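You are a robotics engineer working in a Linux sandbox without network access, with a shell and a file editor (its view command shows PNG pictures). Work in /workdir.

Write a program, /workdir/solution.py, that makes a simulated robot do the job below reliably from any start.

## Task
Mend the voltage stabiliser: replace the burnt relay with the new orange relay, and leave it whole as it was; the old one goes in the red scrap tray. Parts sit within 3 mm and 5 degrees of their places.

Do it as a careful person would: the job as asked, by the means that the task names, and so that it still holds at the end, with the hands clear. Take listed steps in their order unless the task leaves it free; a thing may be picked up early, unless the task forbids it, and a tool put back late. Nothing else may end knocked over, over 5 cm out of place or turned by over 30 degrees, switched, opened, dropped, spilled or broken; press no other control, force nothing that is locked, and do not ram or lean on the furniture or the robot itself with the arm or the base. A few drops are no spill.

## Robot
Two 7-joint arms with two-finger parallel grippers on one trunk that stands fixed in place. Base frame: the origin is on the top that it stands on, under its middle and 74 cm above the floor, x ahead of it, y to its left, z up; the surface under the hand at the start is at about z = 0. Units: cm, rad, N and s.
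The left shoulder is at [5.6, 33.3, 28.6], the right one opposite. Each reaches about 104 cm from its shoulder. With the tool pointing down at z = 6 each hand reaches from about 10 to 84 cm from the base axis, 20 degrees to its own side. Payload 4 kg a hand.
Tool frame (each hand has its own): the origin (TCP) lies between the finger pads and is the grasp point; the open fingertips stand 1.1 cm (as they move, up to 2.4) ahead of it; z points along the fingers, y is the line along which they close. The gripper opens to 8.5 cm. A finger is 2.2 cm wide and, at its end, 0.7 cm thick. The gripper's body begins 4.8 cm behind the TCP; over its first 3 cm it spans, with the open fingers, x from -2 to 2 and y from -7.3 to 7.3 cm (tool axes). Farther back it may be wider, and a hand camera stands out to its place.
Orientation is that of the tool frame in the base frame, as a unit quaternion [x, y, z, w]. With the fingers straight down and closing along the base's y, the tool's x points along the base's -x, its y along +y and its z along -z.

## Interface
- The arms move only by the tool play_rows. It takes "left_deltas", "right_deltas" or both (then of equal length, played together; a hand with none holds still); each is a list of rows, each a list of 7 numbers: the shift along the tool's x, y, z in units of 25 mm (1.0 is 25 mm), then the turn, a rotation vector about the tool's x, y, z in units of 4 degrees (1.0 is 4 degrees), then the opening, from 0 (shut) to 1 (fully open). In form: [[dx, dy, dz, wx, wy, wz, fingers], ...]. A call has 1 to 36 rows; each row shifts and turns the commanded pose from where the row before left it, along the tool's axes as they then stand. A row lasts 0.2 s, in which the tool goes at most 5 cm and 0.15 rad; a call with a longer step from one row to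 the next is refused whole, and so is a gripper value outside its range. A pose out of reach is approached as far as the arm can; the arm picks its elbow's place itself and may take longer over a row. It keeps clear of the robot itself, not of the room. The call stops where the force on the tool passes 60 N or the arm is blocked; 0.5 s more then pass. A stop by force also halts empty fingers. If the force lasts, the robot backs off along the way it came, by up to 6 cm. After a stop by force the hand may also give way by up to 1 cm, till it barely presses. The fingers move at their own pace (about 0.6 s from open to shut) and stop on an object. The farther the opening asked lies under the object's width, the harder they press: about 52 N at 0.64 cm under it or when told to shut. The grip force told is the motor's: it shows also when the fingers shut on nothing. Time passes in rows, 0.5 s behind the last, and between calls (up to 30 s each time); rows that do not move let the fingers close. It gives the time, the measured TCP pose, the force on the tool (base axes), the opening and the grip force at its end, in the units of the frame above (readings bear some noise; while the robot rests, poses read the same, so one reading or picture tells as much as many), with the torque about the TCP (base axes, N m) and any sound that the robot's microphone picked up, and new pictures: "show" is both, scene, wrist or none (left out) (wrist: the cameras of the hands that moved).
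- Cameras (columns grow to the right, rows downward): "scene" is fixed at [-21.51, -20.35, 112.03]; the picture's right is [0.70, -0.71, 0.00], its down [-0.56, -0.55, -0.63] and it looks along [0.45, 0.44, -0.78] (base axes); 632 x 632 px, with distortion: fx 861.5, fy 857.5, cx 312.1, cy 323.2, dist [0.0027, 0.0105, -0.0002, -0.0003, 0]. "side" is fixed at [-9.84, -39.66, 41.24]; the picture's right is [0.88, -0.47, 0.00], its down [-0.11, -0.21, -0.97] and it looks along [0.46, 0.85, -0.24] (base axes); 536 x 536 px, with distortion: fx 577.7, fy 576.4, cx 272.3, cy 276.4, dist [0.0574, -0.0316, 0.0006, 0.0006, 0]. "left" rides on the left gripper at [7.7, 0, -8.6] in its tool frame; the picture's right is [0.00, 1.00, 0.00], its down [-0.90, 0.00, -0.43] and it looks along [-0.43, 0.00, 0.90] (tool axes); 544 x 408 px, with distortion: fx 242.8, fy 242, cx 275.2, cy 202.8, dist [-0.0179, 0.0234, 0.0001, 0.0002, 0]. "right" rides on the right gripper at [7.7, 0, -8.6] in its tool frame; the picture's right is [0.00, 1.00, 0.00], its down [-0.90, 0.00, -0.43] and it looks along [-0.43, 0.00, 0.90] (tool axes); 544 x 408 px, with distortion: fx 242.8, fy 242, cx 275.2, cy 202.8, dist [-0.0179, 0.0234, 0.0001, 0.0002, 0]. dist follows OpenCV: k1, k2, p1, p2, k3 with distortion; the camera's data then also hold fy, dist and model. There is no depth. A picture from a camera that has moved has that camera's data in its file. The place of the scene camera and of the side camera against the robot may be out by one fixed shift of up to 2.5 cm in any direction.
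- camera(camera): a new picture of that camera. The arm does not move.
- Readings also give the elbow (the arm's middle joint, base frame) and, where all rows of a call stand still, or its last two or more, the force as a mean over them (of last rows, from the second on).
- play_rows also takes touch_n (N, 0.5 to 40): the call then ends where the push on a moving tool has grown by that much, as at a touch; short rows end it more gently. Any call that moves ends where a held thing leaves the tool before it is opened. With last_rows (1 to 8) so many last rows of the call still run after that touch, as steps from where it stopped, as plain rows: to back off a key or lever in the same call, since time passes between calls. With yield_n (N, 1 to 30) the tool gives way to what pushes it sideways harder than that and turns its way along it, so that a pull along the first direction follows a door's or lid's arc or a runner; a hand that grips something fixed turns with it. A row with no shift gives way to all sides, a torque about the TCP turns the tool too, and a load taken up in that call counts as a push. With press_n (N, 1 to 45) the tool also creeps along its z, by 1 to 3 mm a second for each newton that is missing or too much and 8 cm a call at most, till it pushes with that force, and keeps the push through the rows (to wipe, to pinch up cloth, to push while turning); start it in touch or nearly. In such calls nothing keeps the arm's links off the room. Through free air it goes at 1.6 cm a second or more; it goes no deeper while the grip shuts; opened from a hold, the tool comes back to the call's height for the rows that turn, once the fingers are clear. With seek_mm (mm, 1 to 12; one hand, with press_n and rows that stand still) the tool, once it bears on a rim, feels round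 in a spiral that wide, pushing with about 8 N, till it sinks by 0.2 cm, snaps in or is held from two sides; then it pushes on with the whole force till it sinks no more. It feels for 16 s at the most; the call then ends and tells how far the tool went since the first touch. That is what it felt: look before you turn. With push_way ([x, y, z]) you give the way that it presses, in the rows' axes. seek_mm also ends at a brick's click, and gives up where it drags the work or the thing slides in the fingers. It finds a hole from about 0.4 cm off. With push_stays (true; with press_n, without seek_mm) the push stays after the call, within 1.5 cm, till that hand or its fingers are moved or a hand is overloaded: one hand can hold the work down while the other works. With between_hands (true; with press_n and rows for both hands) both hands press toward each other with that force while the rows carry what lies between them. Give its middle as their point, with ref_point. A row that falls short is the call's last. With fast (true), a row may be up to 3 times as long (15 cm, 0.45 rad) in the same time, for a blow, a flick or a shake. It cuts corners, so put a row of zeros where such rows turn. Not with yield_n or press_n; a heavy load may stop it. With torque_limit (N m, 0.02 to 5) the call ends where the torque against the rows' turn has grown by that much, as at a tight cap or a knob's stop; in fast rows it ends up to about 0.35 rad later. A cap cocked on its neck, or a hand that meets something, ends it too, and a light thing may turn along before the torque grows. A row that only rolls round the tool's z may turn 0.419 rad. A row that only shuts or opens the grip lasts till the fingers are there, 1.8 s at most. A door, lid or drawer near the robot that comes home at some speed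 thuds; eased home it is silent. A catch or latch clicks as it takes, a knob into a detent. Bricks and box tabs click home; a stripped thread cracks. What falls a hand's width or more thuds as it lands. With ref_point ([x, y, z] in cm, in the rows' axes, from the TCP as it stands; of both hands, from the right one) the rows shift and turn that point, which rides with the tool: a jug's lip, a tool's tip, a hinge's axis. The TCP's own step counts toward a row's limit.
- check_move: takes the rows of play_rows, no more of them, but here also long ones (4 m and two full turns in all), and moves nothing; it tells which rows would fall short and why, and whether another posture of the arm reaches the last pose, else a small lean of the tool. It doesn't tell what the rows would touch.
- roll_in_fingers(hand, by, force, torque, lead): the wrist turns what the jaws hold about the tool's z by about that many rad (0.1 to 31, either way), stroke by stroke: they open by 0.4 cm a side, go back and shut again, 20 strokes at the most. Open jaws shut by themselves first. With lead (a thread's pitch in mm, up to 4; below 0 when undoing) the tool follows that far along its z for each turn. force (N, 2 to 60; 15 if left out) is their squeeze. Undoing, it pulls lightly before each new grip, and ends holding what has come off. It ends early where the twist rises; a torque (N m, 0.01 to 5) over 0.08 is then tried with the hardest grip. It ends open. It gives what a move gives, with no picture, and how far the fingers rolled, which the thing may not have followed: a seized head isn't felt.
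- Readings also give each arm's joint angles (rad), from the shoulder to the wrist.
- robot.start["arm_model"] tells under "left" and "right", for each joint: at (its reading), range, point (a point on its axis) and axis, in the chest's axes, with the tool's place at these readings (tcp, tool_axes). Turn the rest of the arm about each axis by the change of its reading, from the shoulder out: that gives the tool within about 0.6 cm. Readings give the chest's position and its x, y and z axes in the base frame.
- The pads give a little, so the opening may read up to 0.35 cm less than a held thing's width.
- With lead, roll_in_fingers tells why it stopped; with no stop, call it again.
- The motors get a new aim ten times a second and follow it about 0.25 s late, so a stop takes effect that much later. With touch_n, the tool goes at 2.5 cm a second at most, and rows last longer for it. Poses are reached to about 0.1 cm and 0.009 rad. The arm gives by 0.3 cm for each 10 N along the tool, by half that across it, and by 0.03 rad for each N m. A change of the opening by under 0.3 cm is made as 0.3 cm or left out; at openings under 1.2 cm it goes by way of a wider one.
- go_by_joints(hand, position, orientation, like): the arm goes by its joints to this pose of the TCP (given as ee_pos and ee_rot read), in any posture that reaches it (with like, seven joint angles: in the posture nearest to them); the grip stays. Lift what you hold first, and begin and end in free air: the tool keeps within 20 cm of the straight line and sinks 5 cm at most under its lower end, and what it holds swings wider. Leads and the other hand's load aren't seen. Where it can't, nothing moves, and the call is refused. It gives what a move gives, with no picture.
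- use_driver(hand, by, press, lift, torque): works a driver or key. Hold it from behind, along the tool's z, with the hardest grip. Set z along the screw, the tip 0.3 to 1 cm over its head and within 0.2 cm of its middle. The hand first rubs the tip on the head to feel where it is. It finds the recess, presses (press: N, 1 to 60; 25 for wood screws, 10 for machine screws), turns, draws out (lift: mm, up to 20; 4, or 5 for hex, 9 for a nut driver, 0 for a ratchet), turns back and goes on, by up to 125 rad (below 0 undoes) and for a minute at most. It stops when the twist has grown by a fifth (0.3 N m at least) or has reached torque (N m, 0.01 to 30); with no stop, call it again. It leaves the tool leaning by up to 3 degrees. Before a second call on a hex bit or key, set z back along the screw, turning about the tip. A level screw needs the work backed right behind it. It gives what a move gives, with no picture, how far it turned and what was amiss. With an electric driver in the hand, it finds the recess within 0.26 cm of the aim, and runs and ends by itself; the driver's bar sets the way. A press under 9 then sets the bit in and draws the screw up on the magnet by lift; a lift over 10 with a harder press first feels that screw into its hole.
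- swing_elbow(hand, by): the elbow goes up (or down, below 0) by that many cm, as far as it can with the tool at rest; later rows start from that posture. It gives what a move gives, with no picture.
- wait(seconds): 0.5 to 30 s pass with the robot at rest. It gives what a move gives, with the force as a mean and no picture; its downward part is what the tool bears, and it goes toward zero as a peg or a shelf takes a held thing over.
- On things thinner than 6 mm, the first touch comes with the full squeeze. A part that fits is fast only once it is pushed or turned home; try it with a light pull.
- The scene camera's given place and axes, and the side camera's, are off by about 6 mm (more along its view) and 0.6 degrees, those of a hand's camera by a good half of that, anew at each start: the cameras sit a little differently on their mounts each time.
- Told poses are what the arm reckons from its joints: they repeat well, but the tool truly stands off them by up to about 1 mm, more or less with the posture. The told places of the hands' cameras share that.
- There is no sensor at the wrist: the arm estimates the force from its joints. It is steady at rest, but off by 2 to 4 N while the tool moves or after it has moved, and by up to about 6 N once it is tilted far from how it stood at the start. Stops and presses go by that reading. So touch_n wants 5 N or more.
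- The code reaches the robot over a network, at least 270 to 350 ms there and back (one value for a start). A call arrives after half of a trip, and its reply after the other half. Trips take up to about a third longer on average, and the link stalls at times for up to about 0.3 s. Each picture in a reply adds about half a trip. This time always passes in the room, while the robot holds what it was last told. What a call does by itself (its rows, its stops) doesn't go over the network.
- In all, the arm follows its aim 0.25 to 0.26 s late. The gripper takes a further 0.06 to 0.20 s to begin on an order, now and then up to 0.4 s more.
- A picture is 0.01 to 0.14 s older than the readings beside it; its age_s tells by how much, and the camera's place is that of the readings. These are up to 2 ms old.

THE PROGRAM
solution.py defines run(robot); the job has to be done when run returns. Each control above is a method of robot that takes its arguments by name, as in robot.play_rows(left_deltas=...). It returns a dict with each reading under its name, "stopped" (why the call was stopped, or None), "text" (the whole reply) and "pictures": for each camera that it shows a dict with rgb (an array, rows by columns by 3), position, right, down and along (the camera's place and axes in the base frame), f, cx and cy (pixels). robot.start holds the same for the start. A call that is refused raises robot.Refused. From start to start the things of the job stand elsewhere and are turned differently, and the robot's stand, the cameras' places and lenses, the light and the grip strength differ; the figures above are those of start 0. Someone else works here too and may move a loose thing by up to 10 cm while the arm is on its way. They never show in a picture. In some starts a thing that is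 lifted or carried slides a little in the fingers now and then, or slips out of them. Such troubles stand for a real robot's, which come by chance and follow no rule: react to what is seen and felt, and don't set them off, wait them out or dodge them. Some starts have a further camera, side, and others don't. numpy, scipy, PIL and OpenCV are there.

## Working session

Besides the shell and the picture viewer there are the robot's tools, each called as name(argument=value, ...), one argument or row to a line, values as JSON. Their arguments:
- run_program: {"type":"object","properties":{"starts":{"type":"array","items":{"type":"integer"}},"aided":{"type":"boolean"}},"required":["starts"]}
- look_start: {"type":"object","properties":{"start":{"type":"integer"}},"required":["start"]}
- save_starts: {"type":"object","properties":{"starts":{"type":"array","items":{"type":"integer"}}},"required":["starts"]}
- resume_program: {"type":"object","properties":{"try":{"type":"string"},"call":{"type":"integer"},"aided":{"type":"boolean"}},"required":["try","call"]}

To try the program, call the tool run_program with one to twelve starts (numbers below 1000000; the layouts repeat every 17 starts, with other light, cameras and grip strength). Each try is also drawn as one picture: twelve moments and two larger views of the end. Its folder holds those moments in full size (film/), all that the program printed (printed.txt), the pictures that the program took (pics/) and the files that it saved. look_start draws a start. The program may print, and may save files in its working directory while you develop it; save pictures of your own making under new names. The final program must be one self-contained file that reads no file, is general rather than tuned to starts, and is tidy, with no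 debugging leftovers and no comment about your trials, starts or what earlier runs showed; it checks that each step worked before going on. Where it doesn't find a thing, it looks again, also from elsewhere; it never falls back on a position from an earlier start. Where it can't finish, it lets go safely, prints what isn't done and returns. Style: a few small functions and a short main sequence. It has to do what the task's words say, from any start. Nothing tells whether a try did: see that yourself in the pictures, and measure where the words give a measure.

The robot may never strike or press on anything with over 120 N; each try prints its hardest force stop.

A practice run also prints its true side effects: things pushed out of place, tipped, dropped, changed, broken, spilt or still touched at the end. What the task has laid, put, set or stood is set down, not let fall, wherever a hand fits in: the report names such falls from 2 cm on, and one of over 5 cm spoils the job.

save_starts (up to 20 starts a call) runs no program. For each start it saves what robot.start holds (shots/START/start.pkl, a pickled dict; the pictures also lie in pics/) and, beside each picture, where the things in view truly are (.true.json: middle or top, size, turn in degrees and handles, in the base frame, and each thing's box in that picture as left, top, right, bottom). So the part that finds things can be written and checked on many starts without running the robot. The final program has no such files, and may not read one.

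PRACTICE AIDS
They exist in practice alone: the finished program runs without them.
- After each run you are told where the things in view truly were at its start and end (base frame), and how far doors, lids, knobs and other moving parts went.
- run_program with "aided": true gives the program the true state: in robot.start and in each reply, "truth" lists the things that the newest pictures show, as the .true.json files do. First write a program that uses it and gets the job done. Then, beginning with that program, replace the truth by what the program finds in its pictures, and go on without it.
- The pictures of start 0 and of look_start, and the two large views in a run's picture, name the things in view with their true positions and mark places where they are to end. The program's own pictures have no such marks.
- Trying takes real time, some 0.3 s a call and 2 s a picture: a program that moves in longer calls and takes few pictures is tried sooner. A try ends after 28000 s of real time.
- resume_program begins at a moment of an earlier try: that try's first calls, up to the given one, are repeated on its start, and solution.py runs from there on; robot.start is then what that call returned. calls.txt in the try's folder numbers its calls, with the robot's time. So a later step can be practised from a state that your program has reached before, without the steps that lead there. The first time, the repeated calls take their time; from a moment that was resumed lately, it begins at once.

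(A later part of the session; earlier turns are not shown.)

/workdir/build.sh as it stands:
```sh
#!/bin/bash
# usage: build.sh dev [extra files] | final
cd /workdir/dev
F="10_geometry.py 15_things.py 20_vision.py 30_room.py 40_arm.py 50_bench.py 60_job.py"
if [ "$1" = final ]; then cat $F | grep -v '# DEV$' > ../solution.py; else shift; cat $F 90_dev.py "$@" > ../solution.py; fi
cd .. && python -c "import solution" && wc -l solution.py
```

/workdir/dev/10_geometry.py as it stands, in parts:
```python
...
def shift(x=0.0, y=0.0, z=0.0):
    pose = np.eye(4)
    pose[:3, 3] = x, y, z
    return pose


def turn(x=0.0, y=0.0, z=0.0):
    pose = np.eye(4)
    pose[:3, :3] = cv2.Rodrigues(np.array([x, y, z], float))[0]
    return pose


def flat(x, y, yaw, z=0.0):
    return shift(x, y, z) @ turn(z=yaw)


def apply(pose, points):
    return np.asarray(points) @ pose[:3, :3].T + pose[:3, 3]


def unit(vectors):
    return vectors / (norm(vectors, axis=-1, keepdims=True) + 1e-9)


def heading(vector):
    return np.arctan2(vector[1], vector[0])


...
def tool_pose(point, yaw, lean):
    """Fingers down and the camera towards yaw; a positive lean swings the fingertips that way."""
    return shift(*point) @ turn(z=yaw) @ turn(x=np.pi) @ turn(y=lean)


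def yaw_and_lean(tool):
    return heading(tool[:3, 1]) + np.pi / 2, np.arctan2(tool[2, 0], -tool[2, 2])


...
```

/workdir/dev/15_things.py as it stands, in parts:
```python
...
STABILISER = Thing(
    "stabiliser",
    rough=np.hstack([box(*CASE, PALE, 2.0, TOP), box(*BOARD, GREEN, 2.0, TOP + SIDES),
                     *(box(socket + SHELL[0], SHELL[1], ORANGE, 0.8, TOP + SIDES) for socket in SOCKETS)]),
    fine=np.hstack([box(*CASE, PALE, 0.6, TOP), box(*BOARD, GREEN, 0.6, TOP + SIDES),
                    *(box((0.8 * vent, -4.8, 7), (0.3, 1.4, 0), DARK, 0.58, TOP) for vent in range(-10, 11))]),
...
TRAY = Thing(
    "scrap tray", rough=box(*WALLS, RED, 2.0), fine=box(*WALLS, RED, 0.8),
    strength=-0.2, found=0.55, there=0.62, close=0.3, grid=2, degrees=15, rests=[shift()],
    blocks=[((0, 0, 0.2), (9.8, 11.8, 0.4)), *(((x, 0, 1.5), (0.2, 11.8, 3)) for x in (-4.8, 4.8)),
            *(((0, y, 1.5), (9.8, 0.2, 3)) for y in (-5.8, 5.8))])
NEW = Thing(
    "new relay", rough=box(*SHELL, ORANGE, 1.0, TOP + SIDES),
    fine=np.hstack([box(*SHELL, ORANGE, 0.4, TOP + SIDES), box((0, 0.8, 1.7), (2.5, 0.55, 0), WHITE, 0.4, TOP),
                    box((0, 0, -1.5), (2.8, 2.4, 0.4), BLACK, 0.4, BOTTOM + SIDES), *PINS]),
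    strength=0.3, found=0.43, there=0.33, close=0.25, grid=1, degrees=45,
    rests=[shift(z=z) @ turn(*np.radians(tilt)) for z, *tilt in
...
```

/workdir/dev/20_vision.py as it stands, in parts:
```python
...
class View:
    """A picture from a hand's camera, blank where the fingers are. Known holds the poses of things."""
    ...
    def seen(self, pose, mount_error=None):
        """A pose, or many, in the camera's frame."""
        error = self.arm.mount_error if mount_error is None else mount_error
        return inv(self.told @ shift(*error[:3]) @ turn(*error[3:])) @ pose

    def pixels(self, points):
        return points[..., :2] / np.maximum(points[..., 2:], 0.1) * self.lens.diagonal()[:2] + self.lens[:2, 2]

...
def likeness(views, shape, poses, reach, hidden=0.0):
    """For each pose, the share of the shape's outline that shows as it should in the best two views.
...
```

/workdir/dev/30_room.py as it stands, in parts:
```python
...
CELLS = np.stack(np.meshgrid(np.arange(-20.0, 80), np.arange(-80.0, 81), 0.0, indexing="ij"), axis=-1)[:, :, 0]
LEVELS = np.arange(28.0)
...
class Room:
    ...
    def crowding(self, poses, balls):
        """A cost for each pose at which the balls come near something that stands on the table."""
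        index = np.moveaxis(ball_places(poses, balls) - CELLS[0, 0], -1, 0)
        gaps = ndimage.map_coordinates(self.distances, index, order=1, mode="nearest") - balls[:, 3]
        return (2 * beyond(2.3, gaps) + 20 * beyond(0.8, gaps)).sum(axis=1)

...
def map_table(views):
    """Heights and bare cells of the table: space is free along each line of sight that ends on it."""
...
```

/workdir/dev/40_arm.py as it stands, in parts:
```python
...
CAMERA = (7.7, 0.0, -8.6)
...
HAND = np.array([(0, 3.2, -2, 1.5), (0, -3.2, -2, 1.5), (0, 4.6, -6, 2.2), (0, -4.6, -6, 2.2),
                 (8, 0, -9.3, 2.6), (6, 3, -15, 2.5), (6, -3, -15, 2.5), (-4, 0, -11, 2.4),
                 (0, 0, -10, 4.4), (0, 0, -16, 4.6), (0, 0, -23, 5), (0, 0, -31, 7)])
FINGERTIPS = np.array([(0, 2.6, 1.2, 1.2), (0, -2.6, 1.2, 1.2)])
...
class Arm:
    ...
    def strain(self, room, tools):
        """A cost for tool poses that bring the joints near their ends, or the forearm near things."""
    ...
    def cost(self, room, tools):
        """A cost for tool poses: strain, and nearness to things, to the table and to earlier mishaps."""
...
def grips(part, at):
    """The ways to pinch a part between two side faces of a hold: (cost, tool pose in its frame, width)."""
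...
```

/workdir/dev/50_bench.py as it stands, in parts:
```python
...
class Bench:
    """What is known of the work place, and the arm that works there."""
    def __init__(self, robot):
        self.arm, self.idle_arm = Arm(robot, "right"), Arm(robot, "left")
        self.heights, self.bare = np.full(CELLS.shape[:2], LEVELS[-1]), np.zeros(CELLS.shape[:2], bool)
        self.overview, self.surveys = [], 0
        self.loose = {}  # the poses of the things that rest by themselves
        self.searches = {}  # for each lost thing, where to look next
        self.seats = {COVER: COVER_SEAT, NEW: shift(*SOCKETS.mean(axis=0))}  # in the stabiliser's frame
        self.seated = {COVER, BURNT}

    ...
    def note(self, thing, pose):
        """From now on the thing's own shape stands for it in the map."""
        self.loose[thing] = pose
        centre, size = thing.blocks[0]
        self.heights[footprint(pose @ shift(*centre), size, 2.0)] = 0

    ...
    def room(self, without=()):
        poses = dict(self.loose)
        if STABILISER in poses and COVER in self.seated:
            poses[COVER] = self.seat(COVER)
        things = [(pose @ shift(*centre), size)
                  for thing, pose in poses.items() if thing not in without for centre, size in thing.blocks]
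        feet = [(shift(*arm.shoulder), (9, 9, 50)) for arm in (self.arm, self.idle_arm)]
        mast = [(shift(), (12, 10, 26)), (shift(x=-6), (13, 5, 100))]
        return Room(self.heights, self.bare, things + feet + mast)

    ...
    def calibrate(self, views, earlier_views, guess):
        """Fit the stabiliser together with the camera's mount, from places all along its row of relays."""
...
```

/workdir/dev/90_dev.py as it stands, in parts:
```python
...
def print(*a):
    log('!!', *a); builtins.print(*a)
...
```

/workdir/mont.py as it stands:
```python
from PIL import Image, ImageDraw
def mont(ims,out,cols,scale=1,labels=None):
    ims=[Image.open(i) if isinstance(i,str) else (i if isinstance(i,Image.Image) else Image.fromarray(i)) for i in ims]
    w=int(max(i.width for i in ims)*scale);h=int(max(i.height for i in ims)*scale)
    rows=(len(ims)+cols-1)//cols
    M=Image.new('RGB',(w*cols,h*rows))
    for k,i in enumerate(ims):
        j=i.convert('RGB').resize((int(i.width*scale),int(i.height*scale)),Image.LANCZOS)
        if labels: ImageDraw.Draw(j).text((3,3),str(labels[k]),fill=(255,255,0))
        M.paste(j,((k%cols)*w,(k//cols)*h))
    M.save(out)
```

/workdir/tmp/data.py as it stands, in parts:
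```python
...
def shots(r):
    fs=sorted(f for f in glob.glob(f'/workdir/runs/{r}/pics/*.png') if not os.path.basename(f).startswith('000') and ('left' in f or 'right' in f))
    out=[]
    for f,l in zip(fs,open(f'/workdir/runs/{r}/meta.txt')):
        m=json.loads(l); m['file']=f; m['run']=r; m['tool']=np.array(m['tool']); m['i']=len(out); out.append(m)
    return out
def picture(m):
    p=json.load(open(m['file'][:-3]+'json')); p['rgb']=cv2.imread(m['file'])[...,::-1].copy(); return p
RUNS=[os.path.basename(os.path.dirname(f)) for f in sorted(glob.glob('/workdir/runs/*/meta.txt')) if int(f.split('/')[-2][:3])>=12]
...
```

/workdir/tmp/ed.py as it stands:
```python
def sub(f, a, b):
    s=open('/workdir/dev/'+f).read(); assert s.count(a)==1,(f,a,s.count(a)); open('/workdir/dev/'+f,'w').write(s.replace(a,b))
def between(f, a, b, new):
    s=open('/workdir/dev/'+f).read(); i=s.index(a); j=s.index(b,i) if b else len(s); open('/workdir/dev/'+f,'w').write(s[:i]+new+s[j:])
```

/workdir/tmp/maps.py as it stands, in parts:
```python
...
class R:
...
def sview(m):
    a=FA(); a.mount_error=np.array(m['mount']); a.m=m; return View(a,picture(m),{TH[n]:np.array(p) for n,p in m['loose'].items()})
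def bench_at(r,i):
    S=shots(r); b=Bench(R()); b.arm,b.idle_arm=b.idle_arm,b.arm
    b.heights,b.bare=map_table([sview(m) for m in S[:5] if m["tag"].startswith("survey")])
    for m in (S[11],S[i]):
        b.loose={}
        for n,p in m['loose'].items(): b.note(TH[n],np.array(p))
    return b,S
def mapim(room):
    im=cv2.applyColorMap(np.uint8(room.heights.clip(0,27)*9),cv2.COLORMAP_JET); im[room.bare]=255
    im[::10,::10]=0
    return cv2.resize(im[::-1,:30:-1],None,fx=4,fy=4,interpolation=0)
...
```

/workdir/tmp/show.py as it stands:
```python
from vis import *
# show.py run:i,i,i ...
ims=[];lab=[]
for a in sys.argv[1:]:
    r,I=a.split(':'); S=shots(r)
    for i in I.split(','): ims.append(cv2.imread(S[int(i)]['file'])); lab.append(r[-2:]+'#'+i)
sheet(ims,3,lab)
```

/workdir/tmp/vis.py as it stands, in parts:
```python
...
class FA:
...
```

```bash
cd /workdir/tmp && python show.py 047_start64:5,6,9,10,1,2
```

```text
(no output)
```

View /workdir/tmp/m.png

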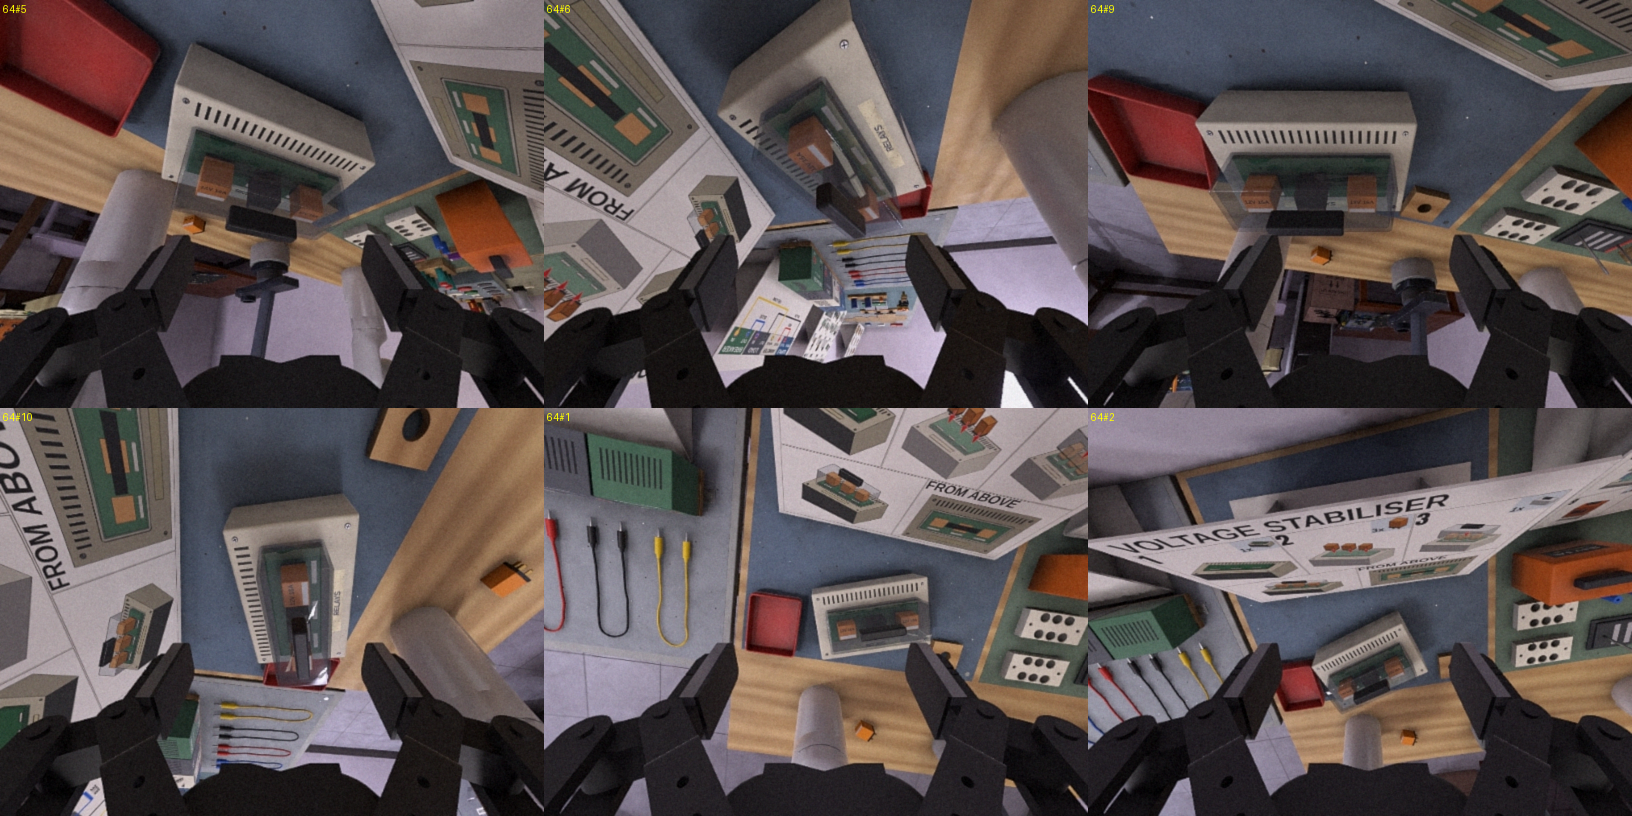

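```bash
cd /workdir/tmp && cat cal.py; cat maps.py | head -40; cat data.py | head -60
```

```text
from maps import *
import time
from multiprocessing import Pool
def one(r):
    S=shots(r)
    if len(S)<6 or not S[3]['tag'].startswith('survey') or S[4]['tag'].startswith('survey') and len(S)<8: return
    n=5 if S[4]['tag'].startswith('survey') else 4
    k=S[n+1]['known'].get('voltage stabiliser')
    if not k: return
    true=flat(*k['centre'][:2],np.radians(k['yaw']+180))
    b=Bench(R()); b.arm=FA(); b.arm.mount_error=np.zeros(6); b.arm.shoulder=np.array([5.6,33.3,28.6])
    V=[]
    for m in S[:n+2]: b.arm.m=m; V.append(View(b.arm,picture(m),{}))
    b.heights,b.bare=map_table(V[:n])
    e=lambda p:(lambda d:f"{d[0,3]:.1f}/{d[1,3]:.1f}/{np.degrees(heading(d[:,0])):.0f}")(inv(true)@p)
    G=b.guesses(STABILISER,V[:n],b.places(STABILISER,None))
    t=time.process_time(); sc,p=b.calibrate(V[n:],V[:n],G[0]); t=time.process_time()-t
    bad=max([f[0] for f in b.tried if apart(f[1],true)[0]>0.4 or apart(f[1],true)[1]>0.1],default=0)
    good=sum(apart(f[1],true)[0]<0.25 and apart(f[1],true)[1]<0.1 for f in b.tried)
    flip=match(V[n:],STABILISER,p@turn(z=np.pi))[0]
    return f"{r[:3]}_{r[9:]} G {e(G[0])} -> {sc:.2f} {e(p)} n{good} bad {bad:.2f} flip {flip:.2f} m {np.abs(b.arm.mount_error/WITH_MOUNT[6:]).max():.1f} {t:.0f}s".replace('-0.0','0').replace('0.0','0')
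seen={}
for r in RUNS: seen[r[9:]]=r
with Pool(2) as P:
    for o in P.imap(one,list(seen.values())):
        if o: print(o)
import sys,pickle; sys.path.insert(0,'/workdir')
from data import *
import solution as s
from solution import *
from vis import FA, sheet
import builtins; print=builtins.print; s.log=lambda *a: None
class R:
    Refused=KeyError
    start=pickle.load(open('/workdir/shots/5/start.pkl','rb'))
    def check_move(s,**k): return {}
TH={t.name:t for t in (STABILISER,TRAY,NEW,BURNT,COVER)}
def sview(m):
    a=FA(); a.mount_error=np.array(m['mount']); a.m=m; return View(a,picture(m),{TH[n]:np.array(p) for n,p in m['loose'].items()})
def bench_at(r,i):
    S=shots(r); b=Bench(R()); b.arm,b.idle_arm=b.idle_arm,b.arm
    b.heights,b.bare=map_table([sview(m) for m in S[:5] if m["tag"].startswith("survey")])
    for m in (S[11],S[i]):
        b.loose={}
        for n,p in m['loose'].items(): b.note(TH[n],np.array(p))
    return b,S
def mapim(room):
    im=cv2.applyColorMap(np.uint8(room.heights.clip(0,27)*9),cv2.COLORMAP_JET); im[room.bare]=255
    im[::10,::10]=0
    return cv2.resize(im[::-1,:30:-1],None,fx=4,fy=4,interpolation=0)
if __name__=='__main__':
    ims=[]
    for r in runs(*map(int,sys.argv[1:])):
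        if len(shots(r))>10: b,S=bench_at(r,11); ims+=[mapim(b.room())]
    sheet(ims+[cv2.imread(S[1]['file']),cv2.imread(S[3]['file'])],3)
import sys,glob,json,os; sys.path.insert(0,'/workdir')
import numpy as np, cv2
from mont import mont
def shots(r):
    fs=sorted(f for f in glob.glob(f'/workdir/runs/{r}/pics/*.png') if not os.path.basename(f).startswith('000') and ('left' in f or 'right' in f))
    out=[]
    for f,l in zip(fs,open(f'/workdir/runs/{r}/meta.txt')):
        m=json.loads(l); m['file']=f; m['run']=r; m['tool']=np.array(m['tool']); m['i']=len(out); out.append(m)
    return out
def picture(m):
    p=json.load(open(m['file'][:-3]+'json')); p['rgb']=cv2.imread(m['file'])[...,::-1].copy(); return p
RUNS=[os.path.basename(os.path.dirname(f)) for f in sorted(glob.glob('/workdir/runs/*/meta.txt')) if int(f.split('/')[-2][:3])>=12]
def runs(*n): return [r for r in RUNS if int(r[:3]) in n]
```

```bash
cd /workdir && ./build.sh dev && cd tmp && cat > c2.py <<'EOF'
from maps import *
S=shots('047_start64')
true=np.array(S[11]['loose']['stabiliser']); mount=np.array(S[11]['mount'])
b=Bench(R()); b.arm=FA(); b.arm.mount_error=mount; b.arm.shoulder=np.array([5.6,33.3,28.6])
V=[]
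for m in S[:11]: b.arm.m=m; V.append(View(b.arm,picture(m),{}))
print([round(likeness([v],STABILISER.fine,true[None],0.2)[0],2) for v in V])
print([np.round(yaw_and_lean(m['tool']),2).tolist()+np.round(m['tool'][:3,3]).tolist() for m in S[5:11]])
ims=[]
def draw(v,p):
    im=cv2.resize(np.uint8(v.rgb[...,::-1]),None,fx=2,fy=2)
    for q in v.pixels(apply(v.seen(p),STABILISER.fine['point'])): cv2.circle(im,tuple(np.int32(q*2+1)),1,(0,255,255),-1)
    return im[0:520,250:900]
ims+=[draw(V[5],true),draw(V[6],true)]
sc,p=b.calibrate(V[5:7],V[:5],flat(29.3,26.7,np.radians(107.8)))
print(sc,b.arm.mount_error,mount)
ims+=[draw(V[5],p),draw(V[6],p)]
cv2.imwrite('m.png',np.vstack([np.hstack(ims[:2]),np.hstack(ims[2:])]))
EOF
python c2.py
```

```text
1173 solution.py
[np.float64(0.1), np.float64(0.77), np.float64(0.76), np.float64(0.66), np.float64(0.15), np.float64(0.83), np.float64(0.63), np.float64(0.79), np.float64(0.77), np.float64(0.93), np.float64(0.84)]
[[0.76, -0.56, 36.0, 32.0, 20.0], [4.45, -0.56, 29.0, 20.0, 20.0], [1.18, -0.26, 38.0, 33.0, 22.0], [-1.12, -0.25, 38.0, 26.0, 22.0], [0.32, -0.4, 37.0, 24.0, 21.0], [-1.39, -0.26, 32.0, 19.0, 22.0]]
0.7328776265738817 [-0.21  0.46  0.09 -0.    0.    0.  ] [-0.12  0.5   0.07 -0.    0.    0.  ]
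```

View /workdir/tmp/m.png

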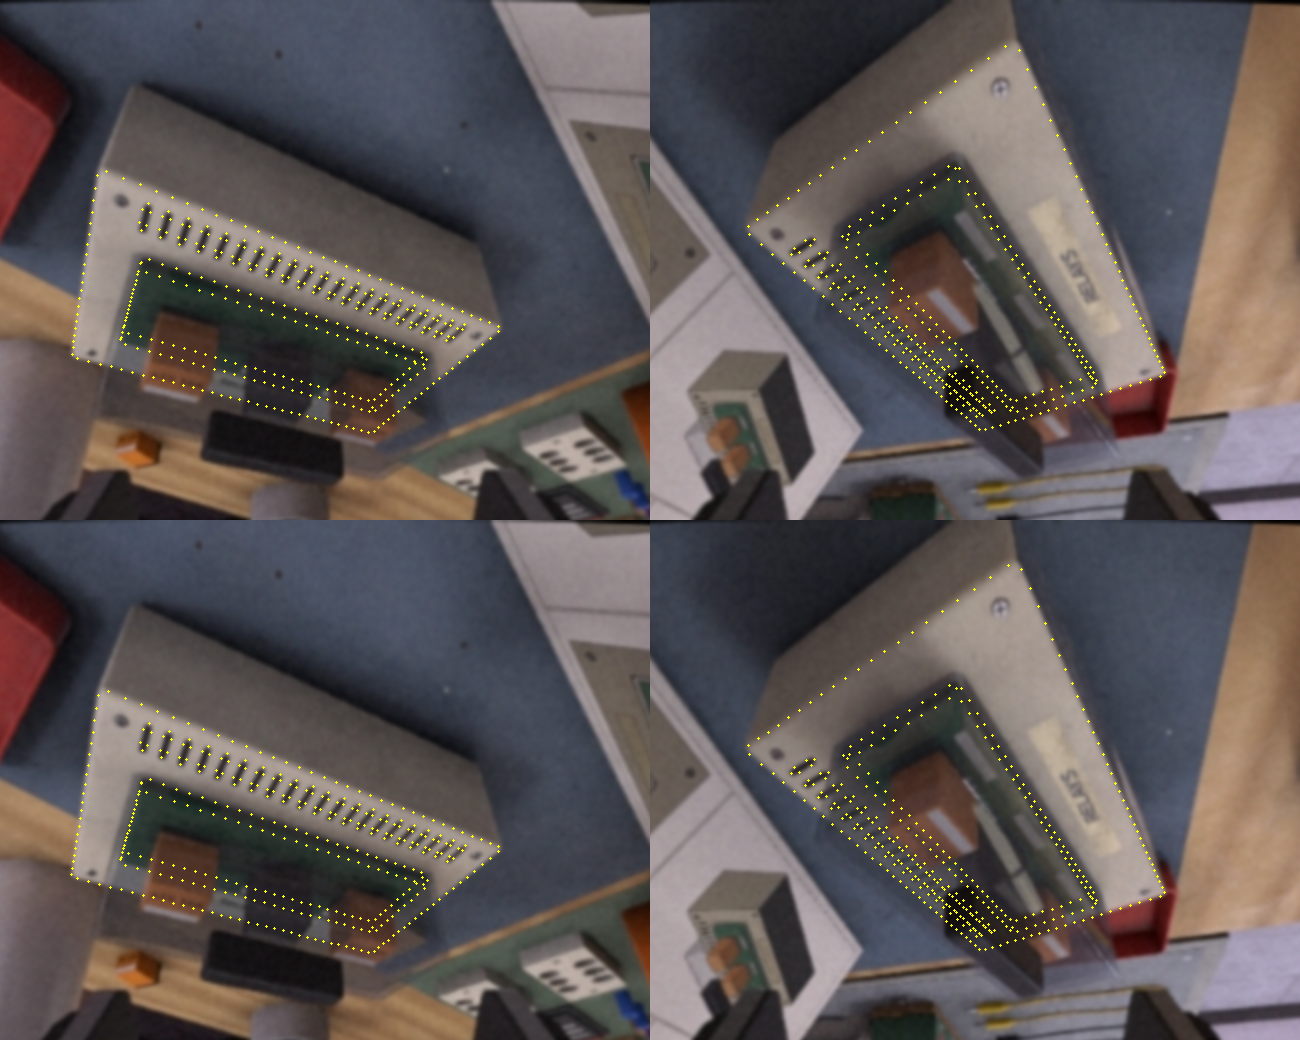

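```bash
cd /workdir/tmp && cat > c3.py <<'EOF'
from maps import *
S=shots('047_start64')
b=Bench(R()); b.arm,b.idle_arm=b.idle_arm,b.arm; arm=b.arm
b.heights,b.bare=map_table([sview(m) for m in S[:5]]); room=b.room()
point=apply(flat(29.3,26.7,np.radians(107.8)),STABILISER.fine['point'].mean(axis=0))
for twist in (1.3,-1.3):
    yaw, ahead = heading(point - arm.shoulder) + twist, CAMERA + 25 * unit([-0.3, 0, 0.95])
    for lean,back in [(-.55,0),(-.25,0),(-.1,0),(-.1,4),(-.1,8)]:
        t=np.array([tool_pose(point, yaw+m, lean) @ shift(*-ahead) @ shift(z=-back) for m in (-.6,0,.6)])
        print(twist,lean,back,t[1,:3,3],room.crowding(t,HAND),room.crowding(t,FINGERTIPS),arm.strain(room,t))
print(room.heights[40:62,96:120].astype(int))
import glob,re
L=[]
for r in RUNS:
    if int(r[:3])>=39:
        S=shots(r); L+= [(r[9:],*[round(float(yaw_and_lean(m['tool'])[1]),2) for m in S[5:7]])]
print(L)
EOF
python c3.py
```

```text
1.3 -0.55 0 [34.36 33.95 20.34] [0.89 0.   0.  ] [0.   0.08 0.03] [ 0.    0.   67.39]
1.3 -0.25 0 [32.32 30.26 22.06] [0.38 0.18 0.21] [6.42 2.85 3.98] [  0.    77.9  837.71]
1.3 -0.1 0 [31.23 28.29 22.44] [12.87  2.5   2.77] [26.02  6.15  3.85] [333.14 740.1  850.37]
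1.3 -0.1 4 [31.42 28.64 26.42] [0. 0. 0.] [19.55  3.74  4.2 ] [631.46 784.93 998.56]
1.3 -0.1 8 [31.62 28.99 30.4 ] [0. 0. 0.] [0. 0. 0.] [ 779.39  804.65 1150.48]
-1.3 -0.55 0 [30.85 19.29 20.34] [0. 0. 0.] [0.   0.15 0.17] [15.56  0.    0.  ]
-1.3 -0.25 0 [30.7  23.51 22.06] [0. 0. 0.] [0.   0.97 1.83] [1018.59  247.61    0.27]
-1.3 -0.1 0 [30.62 25.76 22.44] [0.   0.   0.44] [0.97 2.91 2.6 ] [919.8  783.23 391.75]
-1.3 -0.1 4 [30.64 25.36 26.42] [0. 0. 0.] [0.  0.  0.2] [1104.19  811.07  699.4 ]
-1.3 -0.1 8 [30.65 24.96 30.4 ] [0. 0. 0.] [0. 0. 0.] [1278.18  858.39  780.47]
[[-1 -1 -1 -1 -1 -1 -1 -1 -1 -1 -1 -1 -1 -1 -1 -1 -1 -1  6 -1 -1 -1 -1 -1]
 [-1 -1 -1 -1 -1 -1 -1 -1 -1 -1 -1 -1 -1 -1 -1  6  7  7  8  7 -1 -1 -1 -1]
 [-1 -1 -1 -1 -1 -1 -1 -1 -1 -1 -1 -1  7  7  7  8  8 10  9  7 -1 -1 -1 -1]
 [-1 -1 -1 -1 -1 -1 -1 -1 -1 -1  7  7  8  9  9  9  9 10 10  8  3 -1 -1 -1]
 [-1 -1 -1  0 -1 -1 -1  7  7  7  8  9  9 10 10 10 11 11 10  9  7 -1 -1 -1]
 [-1 -1 -1 -1  7  7  7 10  9  9 12 10 11 11 11 11 13 12 11  9  7 -1 -1 -1]
 [-1  7  7  7 10 10 11 10 10 10 13 11 12 12 12 12 13 13 11 10  7 -1 -1  0]
 [ 7  8  8  8  9 11 11 11 11 12 12 12 14 13 13 14 14 13 12 11 10  7 -1  0]
 [ 7  9 10  9 10 10 12 12 12 15 13 13 14 14 14 15 15 14 12 12 13  7 -1  0]
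 [ 6  8 12 12 13 13 13 13 13 14 14 15 15 15 16 16 16 14 13 13 14  7 -1  0]
 [-1  7  9 11 13 14 14 15 16 15 15 16 16 16 17 17 16 15 14 15 15 10  7 -1]
 [-1  7  9 11 13 15 16 16 16 16 17 17 17 25 19 18 17 16 16 16 15 15  7 -1]
 [-1  6  8 10 12 15 17 17 17 17 18 18 18 19 19 19 16 15 15 10  7  7  7 -1]
 [-1 -1  7  9 12 12 16 18 18 18 19 19 17 16 14 13 10  7  7  6 -1 -1 -1 -1]
 [-1 -1  7 10 11 10 10 18 18 17 16 14 13 10  7  7  7 -1 -1 -1 -1 -1 -1 -1]
 [-1 -1  7  9  9 10  9  8 14 12 11  9  7  6 -1 -1 -1 -1 -1 -1 -1 -1 -1 -1]
 [-1 -1  6  9  8  8  7  7  7  7  6  5 -1 -1 -1 -1 -1 -1 -1 -1 -1 -1 -1 -1]
 [-1 -1 -1  6  7  6  6  6 -1 -1 -1 -1 -1 -1 -1 -1 -1 -1 -1 -1 -1 -1 -1 -1]
 [-1 -1 -1 -1 -1 -1 -1 -1 -1 -1 -1 -1 -1 -1 -1 -1 -1 -1 -1 -1 -1 -1 -1 -1]
 [-1 -1 -1 -1 -1 -1 -1 -1 -1 -1 -1 -1 -1 -1 -1 -1 -1 -1 -1 -1 -1 -1 -1 -1]
 [-1 -1 -1 -1 -1 -1 -1 -1 -1 -1 -1 -1 -1 -1 -1 -1 -1 -1 -1 -1 -1 -1 -1 -1]
 [-1 -1 -1 -1 -1 -1 -1 -1 -1 -1 -1 -1 -1 -1 -1 -1 -1 -1 -1 -1 -1 -1 -1 -1]]
[('40', -0.1, -0.11), ('41', 0.05, -0.1), ('42', 0.05, 0.35), ('43', -0.11, 0.35), ('44', -0.1, -0.1), ('45', -0.1, 0.35), ('46', -0.1, 0.35), ('47', -0.25, 0.35), ('48', -0.1, 0.05), ('45', -0.56, -0.56), ('41', -0.41, 0.5), ('44', -0.1, -0.1), ('45', -0.55, -0.55), ('49', -0.4, 0.5), ('50', -0.4, -0.4), ('187', -0.55, 0.65), ('52', 0.5, -0.55), ('53', -0.55, 0.5), ('54', -0.55, 0.5), ('56', 0.65, 0.65), ('52', 0.5, -0.55), ('54', -0.56, 0.49), ('54', -0.55, 0.5), ('57', -0.55, 0.65), ('58', -0.4, 0.49), ('59', 0.65, -0.55), ('60', -0.41, 0.49), ('61', -0.25, -0.25), ('64', -0.56, -0.56), ('65', -0.55, -0.55), ('64', -0.55, -0.55)]
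```

```bash
cd /workdir && (cd tmp; timeout 280 python plan.py > e1.txt 2>&1); PYTHONPATH=tmp python - <<'EOF'
from ed import *
sub('50_bench.py', """        feet = [(shift(*arm.shoulder), (9, 9, 50)) for arm in (self.arm, self.idle_arm)]
""", """        feet = [(shift(*self.arm.shoulder), (9, 9, 22)), (shift(*self.idle_arm.shoulder), (9, 9, 50))]
""")
EOF
./build.sh dev; cd tmp; timeout 280 python plan.py > e2.txt 2>&1; cat e1.txt; echo; cat e2.txt
```

```text
1173 solution.py
L0 042_187 v5 24(38,4,1)L0.1 10(36,4,3)L0.8 | 4(40,28,6)L-0.4 | 13(28,40,3)L-0.3 13(24,21,10)L-0.3 4(24,21,14)L-0.4 39s
L1 044_52 v5 45(38,6,1)L0.3 8(38,4,3)L-0.7 | 2(14,8,6)L0.0 | 12(28,40,3)L0.1 12(36,22,10)L0.1 2(36,22,14)L0.0 35s
L2 042_53 v5 17(36,20,3)L-0.6 | 4(16,-2,6)L-0.4 | 17(28,40,3)L-0.3 17(22,20,10)L-0.3 4(22,20,14)L-0.4 18s
L3 045_54 v5 24(32,4,1)L-0.2 9(34,4,3)L-0.7 | 4(34,22,6)L-0.4 | 24(23,40,3)L-0.3 23(19,19,10)L-0.3 4(19,19,14)L-0.4 26s
L4 038_38 v4 23(38,8,1)L-0.3 9(38,6,3)L-0.7 | 4(16,0,6)L-0.4 | 13(36,26,3)L-0.3 13(19,21,10)L-0.3 4(19,21,14)L-0.4 26s
L5 042_56 v5 30(36,20,1)L0.1 18(12,0,3)L0.8 | 5(36,30,6)L-0.6 | 28(28,50,3)L-0.6 28(21,31,10)L-0.6 5(21,31,14)L-0.6 40s
L6 045_57 v5 25(36,36,3)L0.8 | 3(34,18,6)L-0.3 | 14(23,35,3)L-0.3 13(20,14,10)L-0.2 3(20,14,14)L-0.3 14s
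L7 045_58 v5 27(30,20,1)L0.1 9(34,4,3)L-0.7 | 3(30,18,6)L-0.3 | 24(23,35,3)L-0.3 24(15,16,10)L-0.2 3(15,16,14)L-0.3 29s
L8 045_59 v5 27(12,-14,3)L-0.7 | 5(36,30,6)L-0.6 | 17(23,55,3)L-0.4 21(22,35,10)L-0.4 5(22,35,14)L-0.6 11s
L9 045_60 v5 21(36,18,3)L0.8 | 3(36,50,6)L-0.3 | 19(23,55,3)L0.2 19(28,36,9)L-0.2 3(28,36,13)L-0.3 13s
L10 045_61 v5 12(40,6,3)L-0.5 | 2(14,8,6)L0.0 | 12(28,40,3)L0.1 12(35,23,10)L-0.1 2(35,23,14)L0.0 17s
L11 041_45 v5 22(32,10,3)L-0.7 | 5(34,32,6)L-0.6 | 19(23,45,3)L-0.5 26(20,28,10)L-0.5 5(20,28,14)L-0.6 16s
L12 039_46 v4 44(38,20,1)L0.4 12(38,20,3)L0.8 | 3(16,4,6)L-0.2 | 20(28,55,3)L0.3 21(33,36,10)L0.0 3(33,36,14)L-0.2 41s
L13 050_64 v5 98(32,10,1)L0.6 20(36,12,3)L-0.4 | 6(10,-16,6)L0.3 | 21(23,45,3)L-0.3 20(29,27,9)L-0.1 6(29,27,13)L0.3 21s
L14 047_65 v5 23(34,12,1)L-0.2 9(38,6,3)L-0.6 | 4(14,-14,6)L-0.4 | 24(38,31,3)L-0.3 24(19,20,10)L-0.3 4(19,20,14)L-0.4 36s
L15 041_49 v5 58(38,6,1)L0.1 11(14,2,3)L0.8 | 3(38,22,6)L-0.3 | 24(28,40,3)L-0.3 23(22,20,9)L-0.3 3(22,20,13)L-0.3 36s
L16 041_50 v5 62(38,10,1)L0.1 10(36,12,3)L0.8 | 4(14,6,6)L-0.4 | 23(28,45,3)L0.2 23(29,28,9)L-0.2 4(29,28,13)L-0.4 43s
```

```bash
cd /workdir/tmp; timeout 560 python -u plan.py > e2.txt 2>&1; cat e2.txt
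```

```text
L0 042_187 v5 24(38,4,1)L0.1 10(36,4,3)L0.8 | 2(40,28,6)L0.0 | 12(28,40,3)L-0.2 12(24,21,10)L-0.1 2(24,21,14)L0.0 34s
L1 044_52 v5 45(38,6,1)L0.3 8(38,4,3)L-0.7 | 2(14,8,6)L0.0 | 12(28,40,3)L0.1 12(36,22,10)L0.1 2(36,22,14)L0.0 36s
L2 042_53 v5 16(36,20,3)L-0.6 | 2(16,-2,6)L0.0 | 16(28,40,3)L-0.2 16(22,20,10)L-0.2 2(22,20,14)L0.0 25s
L3 045_54 v5 24(32,4,1)L-0.2 9(34,4,3)L-0.7 | 2(34,22,6)L0.0 | 24(23,40,3)L-0.3 23(19,19,10)L-0.2 2(19,19,14)L0.0 33s
L4 038_38 v4 23(38,8,1)L-0.3 9(38,6,3)L-0.7 | 3(34,40,6)L0.1 | 12(36,26,3)L-0.3 13(19,21,10)L-0.3 3(19,21,14)L0.1 37s
L5 042_56 v5 30(36,20,1)L0.1 18(12,0,3)L0.8 | 4(36,30,6)L-0.4 | 28(28,50,3)L-0.6 28(21,31,10)L-0.6 4(21,31,14)L-0.4 41s
L6 045_57 v5 24(32,22,3)L0.8 | 3(10,-16,6)L0.1 | 14(23,35,3)L-0.3 12(20,14,10)L0.0 3(20,14,14)L0.1 11s
L7 045_58 v5 27(30,20,1)L0.1 9(34,4,3)L-0.7 | 2(30,18,6)L0.0 | 24(23,35,3)L-0.3 24(15,16,10)L-0.2 2(15,16,14)L0.0 29s
L8 045_59 v5 27(12,-14,3)L-0.7 | 3(36,30,6)L0.3 | 17(23,55,3)L-0.4 21(22,35,10)L-0.4 3(22,35,14)L0.3 17s
L9 045_60 v5 21(36,18,3)L0.8 | 2(36,50,6)L0.0 | 19(23,55,3)L-0.1 19(28,36,9)L-0.2 2(28,36,13)L0.0 19s
L10 045_61 v5 12(40,6,3)L-0.5 | 2(14,8,6)L0.0 | 12(28,40,3)L0.1 12(35,23,10)L-0.1 2(35,23,14)L0.0 17s
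L11 041_45 v5 22(32,10,3)L-0.7 | 3(34,32,6)L-0.3 | 19(23,45,3)L-0.5 26(20,28,10)L-0.5 3(20,28,14)L-0.3 16s
L12 039_46 v4 44(38,20,1)L0.4 12(38,20,3)L0.8 | 3(16,4,6)L0.0 | 20(28,55,3)L0.3 21(33,36,10)L0.0 3(33,36,14)L0.0 32s
L13 050_64 v5 98(32,10,1)L0.6 20(36,12,3)L-0.4 | 4(10,-16,6)L0.1 | 21(23,45,3)L-0.3 20(29,27,9)L-0.1 4(29,27,13)L0.1 28s
L14 047_65 v5 23(34,12,1)L-0.2 9(38,6,3)L-0.6 | 3(16,-14,6)L-0.1 | 24(38,31,3)L-0.3 23(19,20,10)L-0.3 3(19,20,14)L-0.1 35s
L15 041_49 v5 57(38,6,1)L0.1 9(36,18,3)L0.8 | 3(14,-8,6)L0.0 | 23(28,40,3)L-0.3 23(22,20,9)L0.1 3(22,20,13)L0.0 35s
L16 041_50 v5 61(38,12,1)L0.1 9(38,12,3)L-0.7 | 3(14,8,6)L0.0 | 23(28,45,3)L0.0 23(29,28,9)L0.1 2(29,28,13)L0.0 44s
```

```bash
cd /workdir/tmp; cat > mv.py <<'EOF'
from maps import *
from multiprocessing import Pool
def one(r):
    S=shots(r); rng=np.random.default_rng(0)
    for m in S: m.setdefault('loose',{}); m.setdefault('mount',[0]*6)
    K=S[4]['known'] if len(S[4]['known'])>=4 and 'orange relay' in S[4]['known'] else S[9]['known']; F=lambda n,d=0: flat(*K[n]['centre'][:2],np.radians(K[n]['yaw']+d))
    b=Bench(R()); b.arm,b.idle_arm=b.idle_arm,b.arm; a=b.arm
    V=[m for m in S[:5] if m['tag'].startswith('survey')]
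    b.heights,b.bare=map_table([sview(m) for m in V])
    at=F('orange relay')@NEW.rests[1]@shift(z=0.43)
    b.note(STABILISER,F('voltage stabiliser',180)); b.note(TRAY,F('red scrap tray')); b.note(NEW,at)
    room=b.room(without=[NEW]); free=ndimage.distance_transform_edt(room.heights<1); C=[]; bad=[]
    while len(C)<60:
        d,ang=rng.uniform(3,10),rng.uniform(0,6.28)
        p=shift(*at[:3,3]+(d*np.cos(ang),d*np.sin(ang),0))@turn(z=rng.uniform(-.5,.5))@shift(*-at[:3,3])@at
        if free[round(p[0,3]+20),round(p[1,3]+80)]<3: continue
        G=list(grips(NEW,p)); c=(np.array([g[0] for g in G])+a.cost(room,np.array([p@g[1] for g in G]))).min(); C.append(c)
        if c>200: bad.append(tuple(np.round(p[:2,3]).astype(int).tolist()))
    return f"L{int(r[9:])%17} at {at[:2,3].round()} pct {np.percentile(C,[50,90,100]).round()} bad {len(bad)} {bad[:8]}"
seen={}
for r in RUNS:
    if r not in('039_start41','050_start64') and len(shots(r))>=10: seen[int(r[9:])%17]=r
with Pool(2) as P:
    for o in P.imap(one,[seen[k] for k in sorted(seen)]): print(o)
EOF
timeout 560 python -u mv.py
```

```text
L0 at [39. 14.] pct [ 4. 11. 31.] bad 0 []
L1 at [23. 26.] pct [ 13.  73. 197.] bad 0 []
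L2 at [39. 32.] pct [ 3. 27. 60.] bad 0 []
L3 at [27. -6.] pct [ 5. 22. 56.] bad 0 []
L4 at [31. 14.] pct [ 5. 13. 55.] bad 0 []
L5 at [16.  7.] pct [  4.  55. 152.] bad 0 []
L6 at [33.  1.] pct [ 4. 15. 58.] bad 0 []
L7 at [35. 28.] pct [ 4. 10. 30.] bad 0 []
L8 at [30. 21.] pct [ 3. 33. 59.] bad 0 []
L9 at [29. 19.] pct [ 3. 10. 23.] bad 0 []
L10 at [34. -0.] pct [ 4. 44. 59.] bad 0 []
L11 at [32. 17.] pct [15. 56. 62.] bad 0 []
L12 at [19. 26.] pct [ 36.  72. 198.] bad 0 []
L13 at [ 1. 22.] pct [ 61. 173. 662.] bad 6 [(-3, 28), (-6, 29), (-6, 26), (-3, 31), (-5, 18), (-5, 28)]
L14 at [12. -2.] pct [ 3. 53. 87.] bad 0 []
L15 at [11. 12.] pct [ 68. 121. 317.] bad 1 [(3, 9)]
L16 at [40. 20.] pct [17. 61. 86.] bad 0 []
```

```bash
cd /workdir/tmp; cat > c4.py <<'EOF'
from maps import *
import json
ims=[]
b,S=bench_at('047_start64',14); ims.append(mapim(b.room()))
h,bare=map_table([sview(m) for m in S[13:15]]); b.heights=np.minimum(b.heights,h); b.bare|=bare; ims.append(mapim(b.room()))
b,S=bench_at('050_start64',14); ims.append(mapim(b.room()))
h,bare=map_table([sview(m) for m in S[13:15]]); b.heights=np.minimum(b.heights,h); b.bare|=bare; ims.append(mapim(b.room()))
cv2.imwrite('m.png',np.vstack([np.hstack(ims[:2]),np.hstack(ims[2:])]))
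fs=sorted(glob.glob('/workdir/runs/046_start64/pics/*left.png'))
print(len(fs))
cv2.imwrite('m2.png',np.hstack([cv2.imread(f) for f in fs[-3:]]))
EOF
python c4.py
```

```text
19
```

View /workdir/tmp/m.png

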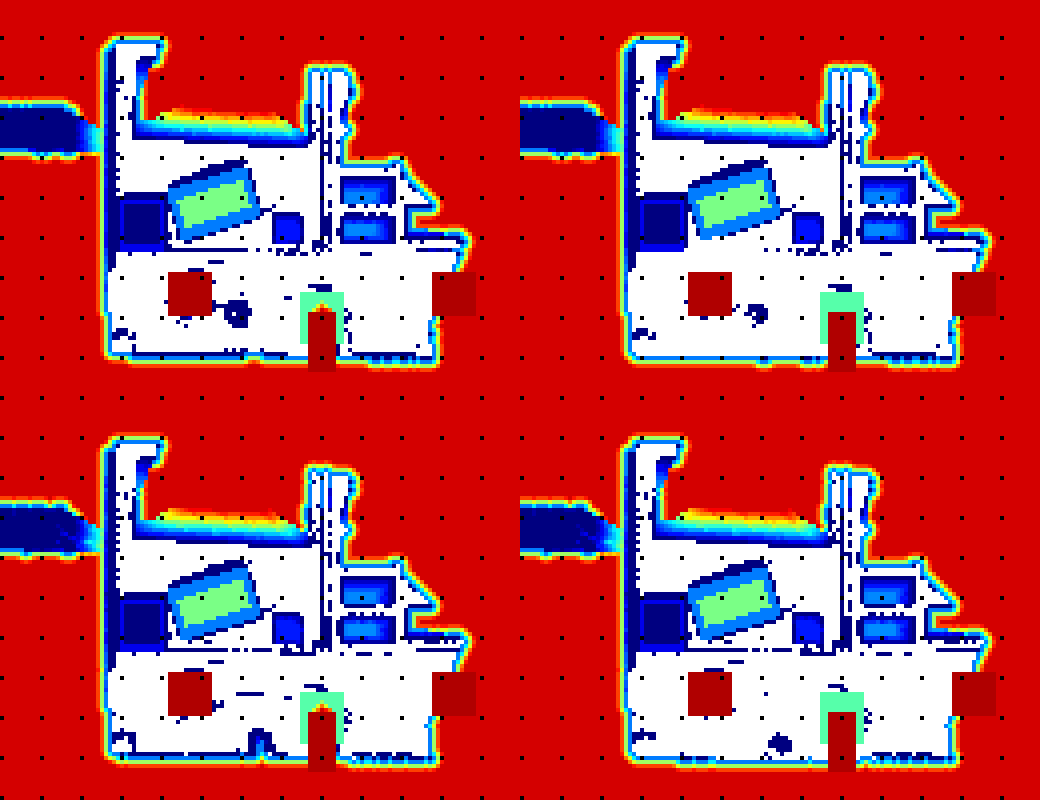

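View /workdir/tmp/m2.png

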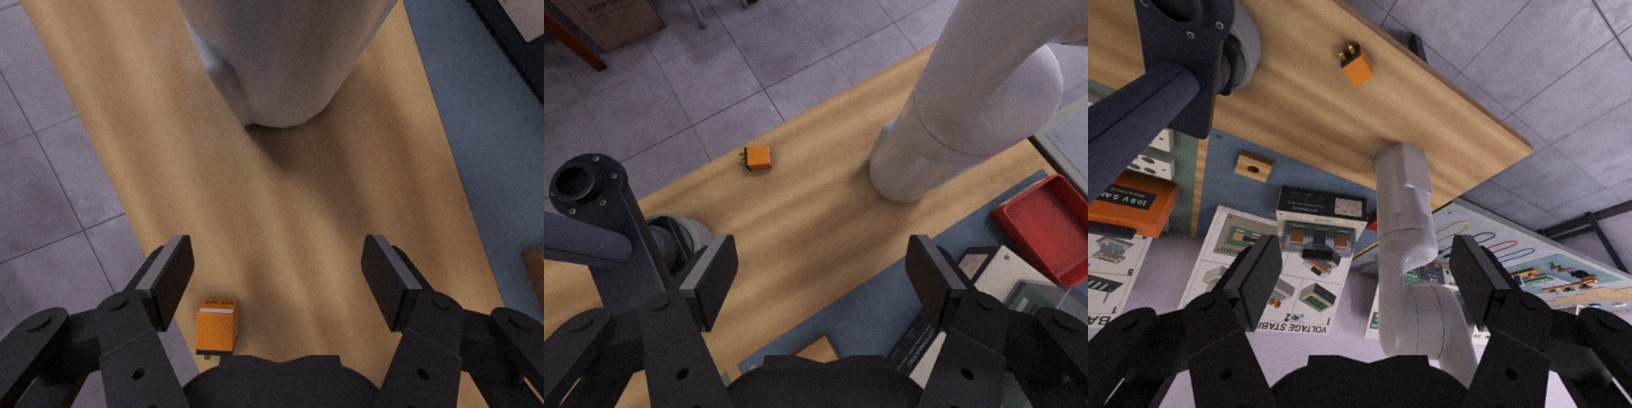

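```bash
cd /workdir && PYTHONPATH=tmp python - <<'EOF'
from ed import *
sub('50_bench.py', """        self.heights, self.bare = np.full(CELLS.shape[:2], LEVELS[-1]), np.zeros(CELLS.shape[:2], bool)
""", """        self.heights = LEVELS[-1] * (CELLS[..., 0] > -4)  # ahead of the robot, what is unseen counts as tall
        self.bare = np.zeros(CELLS.shape[:2], bool)
""")
EOF
./build.sh dev; cd tmp; sed -i 's/b.heights,b.bare=map_table(\[sview(m) for m in V\])/h,b.bare=map_table([sview(m) for m in V]); b.heights=np.minimum(b.heights,h)/' mv.py plan.py; timeout 560 python -u mv.py | grep -E "L(1|5|12|13|14|15) "
```

```text
1174 solution.py
L1 at [23. 26.] pct [ 13.  73. 197.] bad 0 []
L5 at [16.  7.] pct [  4.  42. 152.] bad 0 []
L12 at [19. 26.] pct [ 36.  72. 198.] bad 0 []
L13 at [ 1. 22.] pct [35. 63. 82.] bad 0 []
L14 at [12. -2.] pct [ 3. 53. 87.] bad 0 []
L15 at [11. 12.] pct [ 65. 108. 137.] bad 0 []
```

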